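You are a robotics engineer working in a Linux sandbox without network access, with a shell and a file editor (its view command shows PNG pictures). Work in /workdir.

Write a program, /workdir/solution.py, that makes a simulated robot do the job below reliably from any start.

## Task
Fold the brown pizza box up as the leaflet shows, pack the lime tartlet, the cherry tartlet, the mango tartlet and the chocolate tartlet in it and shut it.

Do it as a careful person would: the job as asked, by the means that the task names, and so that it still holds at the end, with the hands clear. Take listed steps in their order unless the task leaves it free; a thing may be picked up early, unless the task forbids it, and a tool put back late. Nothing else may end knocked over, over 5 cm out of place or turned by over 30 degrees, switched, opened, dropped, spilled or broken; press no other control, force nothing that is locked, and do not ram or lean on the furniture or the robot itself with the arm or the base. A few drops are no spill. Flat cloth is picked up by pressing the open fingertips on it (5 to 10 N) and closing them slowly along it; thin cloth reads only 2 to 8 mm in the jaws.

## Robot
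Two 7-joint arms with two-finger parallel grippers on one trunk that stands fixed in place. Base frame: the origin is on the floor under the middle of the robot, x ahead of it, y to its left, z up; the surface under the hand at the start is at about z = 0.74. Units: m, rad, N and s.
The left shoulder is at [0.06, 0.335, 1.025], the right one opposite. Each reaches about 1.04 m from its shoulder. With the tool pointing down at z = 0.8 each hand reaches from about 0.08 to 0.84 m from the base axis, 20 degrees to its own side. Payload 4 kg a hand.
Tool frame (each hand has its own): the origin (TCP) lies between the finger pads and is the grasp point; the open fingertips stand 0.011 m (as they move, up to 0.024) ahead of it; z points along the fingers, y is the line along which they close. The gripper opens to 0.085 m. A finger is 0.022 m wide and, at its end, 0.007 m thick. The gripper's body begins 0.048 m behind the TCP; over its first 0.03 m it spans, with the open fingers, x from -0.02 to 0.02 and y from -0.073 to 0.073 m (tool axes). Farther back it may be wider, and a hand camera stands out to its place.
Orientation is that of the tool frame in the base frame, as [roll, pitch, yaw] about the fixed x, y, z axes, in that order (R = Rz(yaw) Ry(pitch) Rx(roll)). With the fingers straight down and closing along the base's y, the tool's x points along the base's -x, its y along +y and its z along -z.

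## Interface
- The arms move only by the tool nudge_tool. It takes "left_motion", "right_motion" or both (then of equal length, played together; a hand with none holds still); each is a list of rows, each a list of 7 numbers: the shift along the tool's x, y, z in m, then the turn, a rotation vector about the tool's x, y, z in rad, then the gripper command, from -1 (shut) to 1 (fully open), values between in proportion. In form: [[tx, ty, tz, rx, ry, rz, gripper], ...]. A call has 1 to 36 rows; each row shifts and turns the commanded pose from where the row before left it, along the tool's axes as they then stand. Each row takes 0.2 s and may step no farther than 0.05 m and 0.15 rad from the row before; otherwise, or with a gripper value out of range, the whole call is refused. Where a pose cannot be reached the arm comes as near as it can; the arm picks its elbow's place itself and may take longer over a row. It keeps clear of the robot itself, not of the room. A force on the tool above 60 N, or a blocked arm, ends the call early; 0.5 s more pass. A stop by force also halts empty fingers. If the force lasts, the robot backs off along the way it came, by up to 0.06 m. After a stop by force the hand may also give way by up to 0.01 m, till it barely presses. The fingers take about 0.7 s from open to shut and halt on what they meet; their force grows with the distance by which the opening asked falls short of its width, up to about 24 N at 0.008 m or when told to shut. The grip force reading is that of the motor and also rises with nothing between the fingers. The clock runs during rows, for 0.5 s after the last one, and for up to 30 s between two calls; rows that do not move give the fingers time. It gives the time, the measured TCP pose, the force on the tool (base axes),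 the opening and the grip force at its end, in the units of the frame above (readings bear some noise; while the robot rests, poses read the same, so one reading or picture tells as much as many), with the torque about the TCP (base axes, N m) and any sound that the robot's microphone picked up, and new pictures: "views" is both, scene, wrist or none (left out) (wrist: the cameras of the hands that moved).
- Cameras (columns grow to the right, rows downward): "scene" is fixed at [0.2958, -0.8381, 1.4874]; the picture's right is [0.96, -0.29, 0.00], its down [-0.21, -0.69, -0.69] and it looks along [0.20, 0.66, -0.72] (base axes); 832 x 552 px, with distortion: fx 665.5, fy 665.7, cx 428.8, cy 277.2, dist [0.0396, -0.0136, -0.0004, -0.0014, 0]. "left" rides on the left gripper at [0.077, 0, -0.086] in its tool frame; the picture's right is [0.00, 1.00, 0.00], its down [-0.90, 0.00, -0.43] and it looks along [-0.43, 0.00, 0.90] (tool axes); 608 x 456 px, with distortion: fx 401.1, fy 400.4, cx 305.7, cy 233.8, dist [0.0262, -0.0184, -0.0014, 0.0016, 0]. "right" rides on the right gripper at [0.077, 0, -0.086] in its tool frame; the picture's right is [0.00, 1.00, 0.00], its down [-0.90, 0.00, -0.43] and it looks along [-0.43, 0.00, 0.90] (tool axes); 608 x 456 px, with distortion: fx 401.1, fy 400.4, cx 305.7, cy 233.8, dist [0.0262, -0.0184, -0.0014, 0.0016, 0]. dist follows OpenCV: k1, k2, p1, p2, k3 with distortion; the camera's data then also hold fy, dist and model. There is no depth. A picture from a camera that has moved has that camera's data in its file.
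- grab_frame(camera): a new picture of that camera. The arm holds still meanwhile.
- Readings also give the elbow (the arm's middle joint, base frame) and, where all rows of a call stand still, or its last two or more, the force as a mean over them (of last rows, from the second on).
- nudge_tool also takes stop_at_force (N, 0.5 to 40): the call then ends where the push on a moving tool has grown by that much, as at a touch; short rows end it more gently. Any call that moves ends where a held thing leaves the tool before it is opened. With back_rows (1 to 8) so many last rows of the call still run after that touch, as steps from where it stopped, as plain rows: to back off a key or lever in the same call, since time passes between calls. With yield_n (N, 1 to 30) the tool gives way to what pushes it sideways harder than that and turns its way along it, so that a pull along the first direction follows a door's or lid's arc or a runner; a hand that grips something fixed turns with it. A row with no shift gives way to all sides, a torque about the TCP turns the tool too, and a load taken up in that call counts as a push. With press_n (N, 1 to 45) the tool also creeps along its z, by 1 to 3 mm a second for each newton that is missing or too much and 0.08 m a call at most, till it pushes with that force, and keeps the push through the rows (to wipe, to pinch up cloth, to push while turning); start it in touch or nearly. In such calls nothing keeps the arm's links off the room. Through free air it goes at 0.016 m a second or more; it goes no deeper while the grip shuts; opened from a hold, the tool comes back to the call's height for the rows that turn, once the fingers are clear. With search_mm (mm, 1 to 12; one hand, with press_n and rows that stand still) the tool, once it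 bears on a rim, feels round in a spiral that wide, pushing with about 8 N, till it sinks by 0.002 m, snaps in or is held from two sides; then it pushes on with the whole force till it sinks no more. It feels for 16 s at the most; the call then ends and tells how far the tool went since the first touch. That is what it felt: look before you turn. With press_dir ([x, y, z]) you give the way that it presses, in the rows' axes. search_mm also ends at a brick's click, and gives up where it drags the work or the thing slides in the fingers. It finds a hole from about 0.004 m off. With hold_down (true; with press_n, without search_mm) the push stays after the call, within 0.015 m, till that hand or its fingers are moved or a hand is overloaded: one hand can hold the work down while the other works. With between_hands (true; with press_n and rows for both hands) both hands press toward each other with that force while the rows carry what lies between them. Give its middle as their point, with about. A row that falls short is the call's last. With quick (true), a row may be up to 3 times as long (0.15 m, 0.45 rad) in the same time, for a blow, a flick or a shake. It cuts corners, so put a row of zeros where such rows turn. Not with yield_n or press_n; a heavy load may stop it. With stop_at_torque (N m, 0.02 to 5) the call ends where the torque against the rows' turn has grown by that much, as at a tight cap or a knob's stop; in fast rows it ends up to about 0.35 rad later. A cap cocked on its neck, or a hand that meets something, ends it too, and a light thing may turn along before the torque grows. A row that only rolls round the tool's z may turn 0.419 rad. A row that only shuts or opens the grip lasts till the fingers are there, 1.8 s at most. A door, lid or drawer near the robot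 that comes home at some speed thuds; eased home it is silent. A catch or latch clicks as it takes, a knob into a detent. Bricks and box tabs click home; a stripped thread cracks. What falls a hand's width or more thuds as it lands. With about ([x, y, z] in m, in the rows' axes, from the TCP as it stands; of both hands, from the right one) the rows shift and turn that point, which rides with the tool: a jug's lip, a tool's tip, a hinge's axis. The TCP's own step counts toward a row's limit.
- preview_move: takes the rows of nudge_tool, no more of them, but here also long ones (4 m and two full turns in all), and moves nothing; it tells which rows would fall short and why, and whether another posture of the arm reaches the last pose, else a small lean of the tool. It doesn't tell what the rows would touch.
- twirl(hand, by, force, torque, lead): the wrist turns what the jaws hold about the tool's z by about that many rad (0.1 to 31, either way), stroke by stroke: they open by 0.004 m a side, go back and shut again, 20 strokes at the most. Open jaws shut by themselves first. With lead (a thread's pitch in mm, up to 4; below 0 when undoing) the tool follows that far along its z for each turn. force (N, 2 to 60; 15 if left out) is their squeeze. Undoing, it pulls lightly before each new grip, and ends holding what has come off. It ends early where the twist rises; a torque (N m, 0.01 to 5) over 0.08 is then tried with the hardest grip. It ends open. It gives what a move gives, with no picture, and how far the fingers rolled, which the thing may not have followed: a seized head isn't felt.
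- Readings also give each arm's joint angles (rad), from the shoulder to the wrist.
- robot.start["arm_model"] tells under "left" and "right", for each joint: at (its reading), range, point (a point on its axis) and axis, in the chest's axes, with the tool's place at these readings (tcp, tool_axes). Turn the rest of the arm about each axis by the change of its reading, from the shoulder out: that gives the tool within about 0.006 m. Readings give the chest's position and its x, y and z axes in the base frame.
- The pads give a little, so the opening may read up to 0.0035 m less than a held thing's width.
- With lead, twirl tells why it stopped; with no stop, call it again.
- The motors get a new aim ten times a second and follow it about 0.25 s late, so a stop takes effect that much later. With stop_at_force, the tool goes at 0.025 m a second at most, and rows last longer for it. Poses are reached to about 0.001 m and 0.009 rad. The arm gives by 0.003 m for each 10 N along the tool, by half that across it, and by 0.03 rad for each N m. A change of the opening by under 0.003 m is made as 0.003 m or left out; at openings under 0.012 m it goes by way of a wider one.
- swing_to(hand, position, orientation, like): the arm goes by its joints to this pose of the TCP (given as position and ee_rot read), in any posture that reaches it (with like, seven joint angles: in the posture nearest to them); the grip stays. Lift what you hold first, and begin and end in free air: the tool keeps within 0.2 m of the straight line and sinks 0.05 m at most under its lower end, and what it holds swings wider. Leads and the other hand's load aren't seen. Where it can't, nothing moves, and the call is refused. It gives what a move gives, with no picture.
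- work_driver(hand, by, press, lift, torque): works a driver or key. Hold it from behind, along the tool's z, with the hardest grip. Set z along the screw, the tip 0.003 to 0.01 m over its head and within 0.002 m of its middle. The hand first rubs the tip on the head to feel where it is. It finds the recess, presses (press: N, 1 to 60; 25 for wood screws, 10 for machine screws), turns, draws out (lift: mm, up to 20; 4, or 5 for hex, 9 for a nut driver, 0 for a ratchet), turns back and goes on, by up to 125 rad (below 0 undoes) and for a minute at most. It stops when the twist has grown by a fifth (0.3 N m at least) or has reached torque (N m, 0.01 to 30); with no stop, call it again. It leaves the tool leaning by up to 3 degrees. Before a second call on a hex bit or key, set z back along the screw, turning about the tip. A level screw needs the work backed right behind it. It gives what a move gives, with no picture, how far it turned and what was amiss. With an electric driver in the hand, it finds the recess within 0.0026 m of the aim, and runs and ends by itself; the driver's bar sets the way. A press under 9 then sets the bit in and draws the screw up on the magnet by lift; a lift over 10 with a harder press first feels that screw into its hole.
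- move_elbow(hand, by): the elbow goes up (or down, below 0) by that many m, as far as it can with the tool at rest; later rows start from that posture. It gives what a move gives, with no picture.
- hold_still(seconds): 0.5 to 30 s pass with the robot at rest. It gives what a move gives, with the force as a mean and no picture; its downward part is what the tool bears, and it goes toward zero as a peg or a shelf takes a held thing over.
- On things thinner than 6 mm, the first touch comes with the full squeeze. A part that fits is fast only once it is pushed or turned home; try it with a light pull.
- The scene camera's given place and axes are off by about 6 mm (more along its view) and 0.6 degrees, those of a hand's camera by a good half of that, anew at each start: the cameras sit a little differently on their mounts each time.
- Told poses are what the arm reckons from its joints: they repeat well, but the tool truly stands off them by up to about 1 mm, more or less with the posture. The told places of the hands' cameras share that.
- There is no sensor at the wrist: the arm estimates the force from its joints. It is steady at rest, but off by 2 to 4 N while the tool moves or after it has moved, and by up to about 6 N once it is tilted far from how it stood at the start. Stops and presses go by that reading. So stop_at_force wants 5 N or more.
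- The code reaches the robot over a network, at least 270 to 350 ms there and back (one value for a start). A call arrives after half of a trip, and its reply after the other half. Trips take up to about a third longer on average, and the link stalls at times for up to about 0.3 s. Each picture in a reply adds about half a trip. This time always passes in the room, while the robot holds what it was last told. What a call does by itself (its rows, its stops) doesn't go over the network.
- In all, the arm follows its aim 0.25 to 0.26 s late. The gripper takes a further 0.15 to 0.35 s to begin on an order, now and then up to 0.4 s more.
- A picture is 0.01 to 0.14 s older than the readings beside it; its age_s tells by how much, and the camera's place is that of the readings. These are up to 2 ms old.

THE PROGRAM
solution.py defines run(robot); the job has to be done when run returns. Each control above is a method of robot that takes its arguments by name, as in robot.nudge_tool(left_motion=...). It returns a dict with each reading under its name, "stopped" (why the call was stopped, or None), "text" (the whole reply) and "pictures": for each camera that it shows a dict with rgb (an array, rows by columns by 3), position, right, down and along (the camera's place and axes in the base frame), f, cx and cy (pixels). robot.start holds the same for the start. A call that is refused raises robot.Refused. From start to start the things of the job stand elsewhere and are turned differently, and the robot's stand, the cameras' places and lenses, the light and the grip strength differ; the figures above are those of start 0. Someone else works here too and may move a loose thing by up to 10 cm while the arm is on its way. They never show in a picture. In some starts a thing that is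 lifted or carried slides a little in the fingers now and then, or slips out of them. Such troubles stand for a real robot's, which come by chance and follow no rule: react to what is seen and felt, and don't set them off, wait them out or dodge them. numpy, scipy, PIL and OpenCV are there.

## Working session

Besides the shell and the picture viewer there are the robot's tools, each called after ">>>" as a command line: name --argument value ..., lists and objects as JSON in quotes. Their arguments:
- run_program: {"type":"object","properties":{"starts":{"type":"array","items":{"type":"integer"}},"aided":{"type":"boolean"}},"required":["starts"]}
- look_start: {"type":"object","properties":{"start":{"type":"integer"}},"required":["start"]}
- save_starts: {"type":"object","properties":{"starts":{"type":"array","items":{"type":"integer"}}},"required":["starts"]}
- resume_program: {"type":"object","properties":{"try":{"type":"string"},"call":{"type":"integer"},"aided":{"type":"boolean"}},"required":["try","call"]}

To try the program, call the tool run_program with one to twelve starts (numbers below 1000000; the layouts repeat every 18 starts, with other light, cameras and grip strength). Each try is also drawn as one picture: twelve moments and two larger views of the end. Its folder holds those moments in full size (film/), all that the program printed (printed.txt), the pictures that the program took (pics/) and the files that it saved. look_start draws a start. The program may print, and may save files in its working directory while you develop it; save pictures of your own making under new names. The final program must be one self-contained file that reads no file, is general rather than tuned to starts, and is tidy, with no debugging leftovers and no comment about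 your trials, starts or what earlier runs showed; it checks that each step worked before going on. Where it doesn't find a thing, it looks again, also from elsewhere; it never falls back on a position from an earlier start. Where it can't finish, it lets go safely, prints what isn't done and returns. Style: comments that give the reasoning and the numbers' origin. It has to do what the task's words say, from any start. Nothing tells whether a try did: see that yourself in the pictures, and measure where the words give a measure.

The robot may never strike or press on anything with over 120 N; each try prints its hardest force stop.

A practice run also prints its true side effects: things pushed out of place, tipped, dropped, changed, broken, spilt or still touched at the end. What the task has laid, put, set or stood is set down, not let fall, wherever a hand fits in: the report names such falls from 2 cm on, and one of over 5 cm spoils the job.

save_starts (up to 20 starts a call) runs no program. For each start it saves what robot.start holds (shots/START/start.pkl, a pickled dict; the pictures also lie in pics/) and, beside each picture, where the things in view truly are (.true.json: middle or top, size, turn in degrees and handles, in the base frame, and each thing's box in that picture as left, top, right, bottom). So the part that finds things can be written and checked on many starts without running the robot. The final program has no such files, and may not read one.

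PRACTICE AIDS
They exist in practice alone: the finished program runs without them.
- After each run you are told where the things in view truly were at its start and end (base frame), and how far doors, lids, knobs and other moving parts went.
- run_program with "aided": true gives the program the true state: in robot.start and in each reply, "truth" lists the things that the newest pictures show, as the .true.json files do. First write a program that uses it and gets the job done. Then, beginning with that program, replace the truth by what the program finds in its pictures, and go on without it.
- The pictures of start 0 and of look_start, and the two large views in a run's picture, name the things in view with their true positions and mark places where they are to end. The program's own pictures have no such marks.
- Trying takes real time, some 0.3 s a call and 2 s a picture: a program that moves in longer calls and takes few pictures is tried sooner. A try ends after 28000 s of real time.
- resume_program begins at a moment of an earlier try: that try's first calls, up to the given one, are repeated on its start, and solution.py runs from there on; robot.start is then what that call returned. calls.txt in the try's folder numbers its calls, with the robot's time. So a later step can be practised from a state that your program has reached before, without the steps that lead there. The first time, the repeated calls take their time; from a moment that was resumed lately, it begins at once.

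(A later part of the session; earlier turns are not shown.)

```bash
cd /workdir; cat src/p3.py src/p4.py; cat src/tail.py src/mk.sh
```

```text
# --------------------------------------------------------------------------- the box

# The box frame has its origin in the middle of the floor, y toward the lid and x away from the robot.
# All sizes were measured on the flat blank, in mm.
CARD = 2.5              # thickness
MID = 1.3               # height of the creases' axes


def mirrored(half):
    return half + [(-x, y) for x, y in reversed(half)]


# name: (parent, a point of the crease, direction from the crease to the free edge, outline on the flat blank)
PANELS = {
    'floor': (None, (0, 0), Y, mirrored([(91.4, -96.6), (91.4, 96.8)])),
    'front': ('floor', (0, -96.6), -Y, mirrored([(93, -96.6), (93, -139.5)])),
    'top': ('front', (0, -139.5), -Y, mirrored([(89, -139.5), (89, -146.4)])),
    'inner': ('top', (0, -146.4), -Y, mirrored([(88.5, -146.4), (85.7, -188), (68, -188), (66, -191),
                                                (35, -191), (33, -188)])),
    'back': ('floor', (0, 96.8), Y, mirrored([(91.4, 96.8), (91.4, 139.8)])),
    'lid': ('back', (0, 139.8), Y, mirrored([(88, 139.8), (88, 322.7)])),
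    'flap': ('lid', (0, 322.7), Y, mirrored([(82.5, 322.7), (71, 357.7)])),
}
SIDES = {-1: 'near', 1: 'far'}
for sign, word in SIDES.items():
    for name, parent, crease, out, outline in (
            ('side', 'floor', (91.4, 0), sign * X, [(91.4, -93.3), (134.7, -93.3), (134.7, 93.3), (91.4, 93.3)]),
            ('front ear', word + ' side', (0, -93.3), -Y,
             [(94.5, -93.3), (132.7, -93.3), (132.7, -131), (122.5, -150), (94.5, -150)]),
            ('back ear', word + ' side', (0, 93.3), Y,
             [(94.5, 93.3), (132.7, 93.3), (132.7, 123.5), (123.5, 143.3), (94.5, 143.3)]),
            ('wing', 'lid', (87, 0), sign * X,
             [(87, 144), (100, 150), (114, 165), (122.5, 184), (122.5, 302.5), (87, 315.5)])):
        PANELS[word + ' ' + name] = (parent, (sign * crease[0], crease[1]), out, [(sign * x, y) for x, y in outline])


class Box:
    """Where the box lies (a Frame) and how far each crease is folded (degrees)."""

    def __init__(self, frame, folds=None):
        self.frame, self.folds = frame, dict(folds or dict.fromkeys(PANELS, 0.0))

    def values(self, names):
        return np.r_[self.frame.pose, [self.folds[name] for name in names]]

    def with_values(self, names, values):
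        return Box(Frame(*values[:3], self.frame.hand), {**self.folds, **dict(zip(names, values[3:]))})

    def height(self):
        return np.concatenate(self.corners(), 1)[..., 2].max()

    def corners(self):
        """For each panel its corners in the room: [outer or inner face, corner, xyz]."""
        placed, corners = {None: (self.frame.axes, self.frame.origin)}, []
        for name, (parent, crease, out, outline) in PANELS.items():
            (turn, shift), pivot = placed[parent], vec(*crease, MID)
            fold = turned(vec(out[1], -out[0], 0), self.folds[name])
            turn, shift = placed[name] = turn @ fold, shift + turn @ (pivot - fold @ pivot)
            corners.append(np.array([[(x, y, z) for x, y in outline] for z in (0, CARD)]) @ turn.T + shift)
        return corners


# --------------------------------------------------------------------------- pictures

# What a hand's own shut fingers hide of its picture (px), with a margin for the camera's mounting.
OWN_FINGERS = np.array([(-20, 456), (150, 340), (225, 340), (240, 282), (268, 266), (340, 266), (368, 282),
                        (383, 340), (458, 340), (628, 456)])


class Picture:
    """A picture with its camera, sorted into card, table and the rest."""

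    def __init__(self, data, mount, shut=True):
        self.data, self.mount = data, mount
        self.rgb = cv2.GaussianBlur(np.asarray(data['rgb'], np.float32), (0, 0), 0.7)
        self.position = in_mm(data['position'])
        self.axes = np.column_stack([data['right'], data['down'], data['along']])
        self.clear = cv2.fillPoly(np.ones(self.rgb.shape[:2], np.uint8), [OWN_FINGERS], int(not shut)) > 0
        # Ratios of colours don't depend on the light's strength, and taking the green table as the zero
        # removes the colour cast. Card is then 0.33 to 0.5 warm; paper and the floor have under half of that.
        red, green, blue = np.moveaxis(np.log(self.rgb + 12), 2, 0)
        self.table = (green - red > 0.08) & (green - blue > 0.02) & self.clear
        self.warmth = red - blue - (np.median((red - blue)[self.table]) if self.table.any() else 0)
        warm = self.warmth[(self.warmth > 0.25) & self.clear]
        self.card = self.warmth > 0.68 * (min(np.median(warm), 0.5) if warm.size else 0.4)

    def project(self, points, mount=None):
        """Pixels of room points. `mount` is the camera's true shift (mm) and turn (mrad) in its told axes."""
        mount = self.mount if mount is None else mount
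        seen = ((points - self.position) @ self.axes - mount[:3]) @ cv2.Rodrigues(mount[3:] / 1000)[0]
        # Far outside the view the lens's polynomial turns back on itself, hence the limits.
        x, y = np.moveaxis(np.clip(seen[..., :2] / np.maximum(seen[..., 2:], 10), -30, 30), -1, 0)
        k1, k2, p1, p2, _ = self.data['dist']
        square = np.minimum(x * x + y * y, 1.2)
        scale = 1 + k1 * square + k2 * square ** 2 + 2 * (p1 * np.clip(y, -1, 1) + p2 * np.clip(x, -1, 1))
        return np.stack([self.data['f'] * (x * scale + p2 * square) + self.data['cx'],
                         self.data['fy'] * (y * scale + p1 * square) + self.data['cy']], -1)

    def at(self, layer, pixels):
        """Values of a layer at a table of pixels; 0 outside the picture."""
        return cv2.remap(layer.astype(np.float32), pixels.astype(np.float32), None, cv2.INTER_LINEAR)

    def silhouette(self, corners):
        mask = np.zeros(self.card.shape, np.uint8)
        pixels = np.rint(self.project(np.concatenate(corners, 1)) * 16).astype(np.int32)
        for panel in np.split(pixels, np.cumsum([panel.shape[1] for panel in corners])[:-1], 1):
            cv2.fillPoly(mask, [panel[0]], 1, shift=4)
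            cv2.fillPoly(mask, [panel[1]], 1, shift=4)
        return mask


def overlap(pictures, box):
    """Pixels of card that the box's silhouette covers, less the other pixels that it covers."""
    corners, score = box.corners(), 0
    for picture in pictures:
        covered = (picture.silhouette(corners) > 0) & picture.clear
        score += 2 * np.count_nonzero(covered & picture.card) - np.count_nonzero(covered)
    return score


def climb(pictures, box):
    """Coarse fit: shifts and turns the box while the overlap grows. Returns the box and its overlap."""
    pose, best, stride = box.frame.pose, overlap(pictures, box), 16
    while stride >= 2:
        before = best
        for change in np.vstack([np.eye(3), -np.eye(3)]) * vec(1, 1, 0.3) * stride:
            score = overlap(pictures, box.with_values([], pose + change))
            if score > best:
                pose, best = pose + change, score
        stride /= 2 if best == before else 1
    return box.with_values([], pose), best


def scan(pictures, box, name):
    """Tries all angles of a crease; the expected one stays unless another is clearly better."""
    tries = [box.with_values([name], np.r_[box.frame.pose, angle]) for angle in range(0, 121, 6)]
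    best = max(tries, key=lambda other: overlap(pictures, other))
    return best if overlap(pictures, best) > overlap(pictures, box) + 150 else box


def rim(box):
    """Points every 7 mm along all panels' edges, [face, point, xyz], and each one's edge and panel."""
    points, along, panels = [], [], []
    for (name, (_, _, _, outline)), corners in zip(PANELS.items(), box.corners()):
        for first in range(len(outline)):
            start, edge = corners[:, first - 1], corners[:, first] - corners[:, first - 1]
            count = int(np.linalg.norm(np.subtract(outline[first], outline[first - 1])) / 7)
            points.append(start[:, None] + edge[:, None] * (np.arange(count)[:, None] + 0.5) / max(count, 1))
            along += [edge[0] / np.linalg.norm(edge[0])] * count
            panels += [name] * count
    return np.concatenate(points, 1), np.array(along), np.array(panels)


def match_edges(picture, box, reach):
    """Looks for the card's edge across the box's silhouette, up to `reach` px to either side.

    Returns the rim points that should be seen, their faces and normals, and where along each normal
    the edge was found (nan for nowhere).
    """
    points, along, _ = rim(box)
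    pixels = picture.project(points)
    normal = (picture.project(points[0] + along) - pixels[0]) @ [[0, 1], [-1, 0]]
    normal /= np.linalg.norm(normal, axis=1, keepdims=True) + 1e-9
    across = lambda middle, steps: middle[:, None] + normal[:, None] * steps[:, None]
    covered = picture.at(picture.silhouette(box.corners()), across(pixels.mean(0), vec(-6, -3.5, 3.5, 6))) > 0.5
    normal[covered[:, 2]] *= -1
    face = (np.sum((pixels[1] - pixels[0]) * normal, 1) > 0).astype(int)
    pixels = pixels[face, np.arange(len(face))]
    steps = np.arange(-reach - 5, reach + 6.0)
    profile = across(pixels, steps)
    index = np.flatnonzero((covered[:, 0] == covered[:, 1]) & (covered[:, 2] == covered[:, 3])
                           & (covered[:, 1] != covered[:, 2]) & (picture.at(picture.clear, profile).min(1) > 0.99))
    found = np.full(len(index), np.nan)
    cards, colours = picture.at(picture.card, profile) > 0.5, picture.at(picture.rgb, profile)
    for row, (card, colour) in enumerate(zip(cards[index], colours[index])):
        ends = [i for i in np.flatnonzero(card[4:-5] & ~card[5:-4]) + 4
                if card[i - 3:i].all() and not card[i + 1:i + 5].any()]
        if ends:
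            # The edge lies where the blend from the card's colour to the background's is half done.
            i = min(ends, key=lambda end: abs(steps[end]))
            blend = colour[i - 2:i + 5] @ vec(1, 0, -1)
            share = np.clip((blend[1:-1] - blend[-1]) / max(blend[0] - blend[-1], 1), 0, 1)
            found[row] = steps[i] - 1.5 + share.sum() + pixels[index[row]] @ normal[index[row]]
    return index, face[index], normal[index], found


def refine(pictures, box, names=(), calibrate=False):
    """Fine fit of the box's place and the named creases to the card's edges, by least squares.

    With `calibrate` the cameras' mounts are fitted too. Returns the box and the share of its
    silhouette that was found within 2 px.
    """
    mounts = list({id(picture.mount): picture.mount for picture in pictures}.values()) if calibrate else []
    count = 3 + len(names)
    values = np.concatenate([box.values(names), *mounts])
    expected = np.r_[values[:count], np.zeros(6 * len(mounts))]
    # How far each value may well be off; the mounts' 3.5 mm and 6 mrad are the task's.
    spread = np.r_[20, 20, 5, np.full(len(names), 10), [3.5, 3.5, 3.5, 6, 6, 6] * len(mounts)]

    def misses(trial):
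        points = rim(box.with_values(names, trial[:count]))[0]
        tried = {id(mount): part for mount, part in zip(mounts, trial[count:].reshape(-1, 6))}
        return np.concatenate([
            np.sum(picture.project(points[face, index], tried.get(id(picture.mount))) * normal, 1) - found
            for picture, (index, face, normal, found) in zip(pictures, matches)])

    for reach in (14, 8, 4, 4):
        matches = [match_edges(picture, box, reach) for picture in pictures]
        miss = misses(values)
        slopes = np.nan_to_num([(misses(values + change) - miss) / 0.05 for change in np.eye(len(values)) * 0.05])
        # Edges that are far off for this round count less: they belong to something else.
        weights = np.nan_to_num(1 / (1 + (miss / (reach / 4)) ** 2))
        values = values - np.linalg.solve((slopes * weights) @ slopes.T + np.diag(spread ** -2.0),
                                          (slopes * weights) @ np.nan_to_num(miss) + (values - expected) / spread ** 2)
        box = box.with_values(names, values[:count])
        for mount, part in zip(mounts, values[count:].reshape(-1, 6)):
            mount[:] = part
    miss = misses(values)
    return box, np.count_nonzero(np.abs(miss) < 2) / max(len(miss), 40)


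def search_blank(pictures):
    """Finds the flat blank anywhere on the table, with its lid to either side."""
    flat = [Box(Frame(x, y, yaw, hand)) for x in range(400, 800, 50) for y in range(-300, 301, 60)
            for yaw in range(-60, 61, 30) for hand in (1, -1)]
    flat.sort(key=lambda box: -overlap(pictures, box))
    starts = [box for hand in (1, -1) for box in [box for box in flat if box.frame.hand == hand][:2]]
    return max((climb(pictures, box) for box in starts), key=lambda result: result[1])[0]


# --------------------------------------------------------------------------- the table and the tartlets

CELL = 2.0              # mm, of the maps seen from above
GRID = np.stack(np.meshgrid(np.arange(200, 960, CELL), np.arange(-660, 660, CELL), [0.0], indexing='ij'), -1)[:, :, 0]
RIM = 19.0              # height of a tartlet's rim; it is 54 mm across there and 30 mm high in all
FILLINGS = ('lime', 'cherry', 'mango', 'chocolate')


def ring(inner, outer):
    """A filter that gives the mean over a ring (mm)."""
    reach = np.arange(-int(outer / CELL), int(outer / CELL) + 1) * CELL
    radius = np.hypot(*np.meshgrid(reach, reach))
    mask = (radius >= inner) & (radius <= outer)
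    return (mask / mask.sum()).astype(np.float32)


def mean_over(layer, inner, outer):
    return cv2.filter2D(layer.astype(np.float32), -1, ring(inner, outer), borderType=cv2.BORDER_CONSTANT)


def filling_of(colour, cream):
    """Names a filling by its hue, which glare leaves alone: lime 70 degrees, mango 40 to 50, the others under 20."""
    red, green, blue = colour
    hue = np.degrees(np.arctan2(np.sqrt(3) * (green - blue), 2 * red - green - blue))
    if hue > 28:
        return 'lime' if hue > 60 else 'mango'
    return 'cherry' if 2 * red - green > cream else 'chocolate'     # 1.3 and 0.5 times the cream's brightness


def find_tartlets(picture):
    """The tartlets that a picture shows whole, by filling: a white star, 20 mm across, in a disc of warm colours."""
    pixels = picture.project(GRID + RIM * Z)
    rgb, warm = picture.at(picture.rgb, pixels), np.clip(picture.at(picture.warmth, pixels) / 0.2 - 0.4, 0, 1)
    seen = picture.at(picture.clear, pixels) > 0.99
    # Seen at a slant the cream, which stands above the rim, would seem to lie farther from the camera.
    pixels = picture.project(GRID + (RIM + 4) * Z)
    cream = ((picture.at(picture.warmth, pixels) < 0.25)
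             & (picture.at(picture.rgb.min(2), pixels) > 1.25 * mean_over(rgb.min(2), 13, 20)))
    # A clear star scores 0.9 and the leaflet's drawings up to 0.6. A slant blurs a star down to 0.5; then the
    # disc's outline has to show too, which it does on the table though not on card.
    star = mean_over(cream, 0, 9) - 2 * mean_over(cream, 13, 20)
    disc = mean_over(warm, 21, 26) - mean_over(warm, 29, 34)
    likely = (star > 0.72) | ((cv2.dilate(star, np.ones((5, 5))) > 0.4) & (disc > 0.38))
    likely &= (mean_over(warm > 0.35, 13, 24) > 0.85) & (mean_over(seen, 0, 27) > 0.97)
    score = likely * np.maximum(star, 2 * disc)
    found = {}
    while score.max() > 0:
        distance = np.linalg.norm(GRID - GRID.reshape(-1, 3)[score.argmax()], axis=2)
        name = filling_of(np.median(rgb[(distance > 13) & (distance < 19)], 0), np.percentile(rgb[distance < 12, 0], 80))
        found.setdefault(name, GRID[(distance < 7) & (score > 0.85 * score.max())].mean(0))
        score[distance < 40] = 0
    return found


class Table:
    """What the pictures show of the table top around the box."""

    def __init__(self, pictures, box, tartlets):
        top, other = np.zeros((2, *GRID.shape[:2]), bool)
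        for picture in pictures:
            pixels = picture.project(GRID)
            hidden = cv2.dilate(picture.silhouette(box.corners()), np.ones((9, 9), np.uint8)) > 0
            top |= picture.at(picture.table, pixels) > 0.5
            other |= picture.at(picture.clear & ~hidden, pixels) > 0.99
        # The means bridge the dark joints between the boards.
        top = mean_over(top, 0, 10) > 0.5
        other = mean_over(other & ~top, 0, 6) > 0.9
        for place in tartlets.values():
            distance = np.linalg.norm(GRID - place, axis=2)
            top, other = top | (distance < 45), other & (distance > 55)
        self.top, x = top, GRID[:, 0, 0]
        # The near edge runs along y, where "other" gives way to table; the leaflet stands beyond the box.
        ahead = np.abs(GRID[0, :, 1]) < 300
        turn = np.cumsum((other[:, ahead].sum(1) - top[:, ahead].sum(1)) * (x < 560))
        self.edge = x[np.flatnonzero(turn == turn.max())[-1]] + CELL / 2
        self.leaflet = GRID[other & (GRID[..., 0] > self.edge + 150)]


# ======== DEV TAIL ========
import pickle,base64,builtins,sys
np.set_printoptions(precision=1,suppress=True,linewidth=200)
RESUME=None; STOP=None
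LOG=open('log.txt','w'); CALLS=[0]; TR={}
def log(*a):
    builtins.print(f'[{CALLS[0]}]',*a,file=LOG,flush=True)
def print(*a): log(*a); builtins.print(f'[{CALLS[0]}]',*a)
def truth(res):
    t=res.get('truth') or []
    if isinstance(t,dict): t=t.get('things',t)
    return {x['name'].replace('brown pizza box','').strip() or 'box':x for x in t}
class Spy:
    def __init__(s,r): s.r=r; s.start=r.start; s.Refused=r.Refused; s.job=None
    def __getattr__(s,n):
        def call(**k):
            CALLS[0]+=1; res=getattr(s.r,n)(**k)
            if res.get('pictures') and res.get('truth'): TR.clear(); TR.update(truth(res))
            if n=='grab_frame': return res
            a=s.job.arms; old=a.reply; a.reply=res; f=sys._getframe(2); f=f.f_back if f.f_code.co_name=="move" else f; f=f.f_back if f.f_code.co_name in("travel","roll") else f; nm=f.f_code.co_name+'<'+f.f_back.f_code.co_name
            o=' '.join(f"{h[0]}{a.tip(h)} F{a.force(h)}"+(f" g{a.opening(h):.1f}/{res[h+'_grip_force']}" if a.opening(h)>1 else '') for h in HANDS); a.reply=old
            x=[l[:260] for l in res['text'].splitlines() if any(w in l for w in('out of reach','heard','itself','stopped'))]
            log(f"{res['time_s']:.0f}s {nm}:{f.f_lineno}",o,*x)
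            return res
        return call
def tname(n,hand):
    n={'front':'front wall','top':'wall top','inner':'inner wall','back':'back wall','flap':'lid flap'}.get(n,n).replace(' wing',' lid wing')
    return n.replace('near','left' if hand>0 else 'right').replace('far','right' if hand>0 else 'left')
def report(job,names):
    b=job.box; o=f'box{b.frame.pose}'
    if 'box' in TR: o+=f" err{b.frame.pose[:2]-in_mm(TR['box']['centre'])[:2]} yaw{(TR['box']['yaw']+90)%180-90}"
    for n in names: o+=f" {n}={b.folds[n]:.1f}/{TR.get(tname(n,b.frame.hand),{}).get('now')}"
    return o
_refine=refine
def refine(p,b,names=(),calibrate=False):
    r=_refine(p,b,names,calibrate); log(f'  refine {r[1]:.2f}',r[0].frame.pose,{n:round(r[0].folds[n],1) for n in names}); return r
_look=Job.look
def look(self,creases=(),*g):
    try: _look(self,creases,*g)
    finally: log('  LOOK',report(self,creases),f'bias{self.bias[1]:.1f} |',' '.join(f"{''.join(w[0] for w in n.split())}={v['now']}" for n,v in sorted(TR.items()) if abs(v.get('now',0))>2))
Job.look=look
def peek(job,tag,cam='scene'):
    res=job.arms.robot.grab_frame(camera=cam) if cam else None
    log('  PEEK',tag,' '.join(f"{''.join(w[0] for w in n.split())}={v['now']}" for n,v in sorted(TR.items()) if abs(v.get('now',0))>2), in_mm(TR['box']['centre'])[:2]-job.box.frame.pose[:2] if 'box' in TR else '')
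EXP=None
def run(robot):
    spy=Spy(robot)
    if RESUME:
        first,CALLS[0],d,ad=pickle.loads(base64.b64decode(RESUME[min(RESUME,key=lambda t:abs(t-robot.start['time_s']))])); spy.start=dict(robot.start,arm_model=ad['model'])
        job=Job(spy); job.arms.__dict__.update(ad); d=dict(d); box=d.pop('box'); tab=d.pop('table'); job.__dict__.update(d)
        job.box=Box(Frame(*box[0],box[1]),box[2]); job.arms.frame=job.box.frame; job.table=Table.__new__(Table); job.table.edge,job.table.leaflet=tab[0],tab[1].astype(float); job.table.top=np.unpackbits(tab[2])[:GRID[...,0].size].reshape(GRID.shape[:2])>0
    else: job=Job(spy); first=0
    spy.job=job; steps=job.steps()
    if EXP and not EXP(job,first): return
    for i,(name,work,creases) in list(enumerate(steps))[first:STOP]:
        if job.table:
            d={k:v for k,v in job.__dict__.items() if k!='arms'}; d['box']=(job.box.frame.pose,job.box.frame.hand,job.box.folds); d['table']=(job.table.edge,job.table.leaflet[::7].astype(np.int16),np.packbits(job.table.top))
            pickle.dump((i,CALLS[0],d,{k:v for k,v in job.arms.__dict__.items() if k not in('robot','reply','frame')}),open(f'state{i}.pkl','wb'))
        log('STEP',i,name)
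        ok=job.attempt(work,creases,TRIES if work!=job.pack else 2*TRIES)
        if job.box: log('END',i,f"{job.arms.reply['time_s']:.0f}s",report(job,creases))
        if i==0 and ok: log('TABLE',job.table.edge,job.tartlets,job.mounts)
        if not ok: print('FAILED',i,name); break
    else: print('finished')
TRIES=3
def trace(*fns):
    _move=Arms.move
    def move(self,paths,step=30,**o):
        f=sys._getframe(1); n=max(map(len,paths.values()))
        if f.f_code.co_name not in fns or o: return _move(self,paths,step,**o)
        if len(paths)>1: _move(self,paths,step); peek(self.robot.job,f'L{f.f_lineno}'); return
        (h,w),=paths.items(); k=2 if n<14 else 3
        if n>16: k=9
        for i in range(0,n,k): _move(self,{h:w[i:i+k]},step); peek(self.robot.job,f'L{f.f_lineno}.{i}')
    Arms.move=move
#!/bin/bash
# mk.sh final | mk.sh dev ["extra python"] | mk.sh res "TRY:STEP ..." ["extra python"]
cd /workdir; cat src/p0.py src/p[1-6].py > solution.py 2>/dev/null
[ "$1" = final ] && exit
cat src/tail.py >> solution.py
if [ "$1" = res ]; then python3 - $2 <<'P'
import sys,base64,pickle
out={}
for a in sys.argv[1:]:
    t,s=a.split(':'); b=open(f'runs/{t}/state{s}.pkl','rb').read(); c=pickle.loads(b)[1]
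    tm={int(l.split()[0]):float(l.split()[1]) for l in open(f'runs/{t}/calls.txt') if l.split()[0].isdigit()}[c]
    out[tm]=base64.b64encode(b); print(t,'step',s,'call',c,'time',tm)
open('solution.py','a').write('RESUME='+repr(out)+'\n')
P
echo "$3" >> solution.py; else echo "$2" >> solution.py; fi
python3 -m pyflakes solution.py 2>/dev/null | head; python3 -m py_compile solution.py
```

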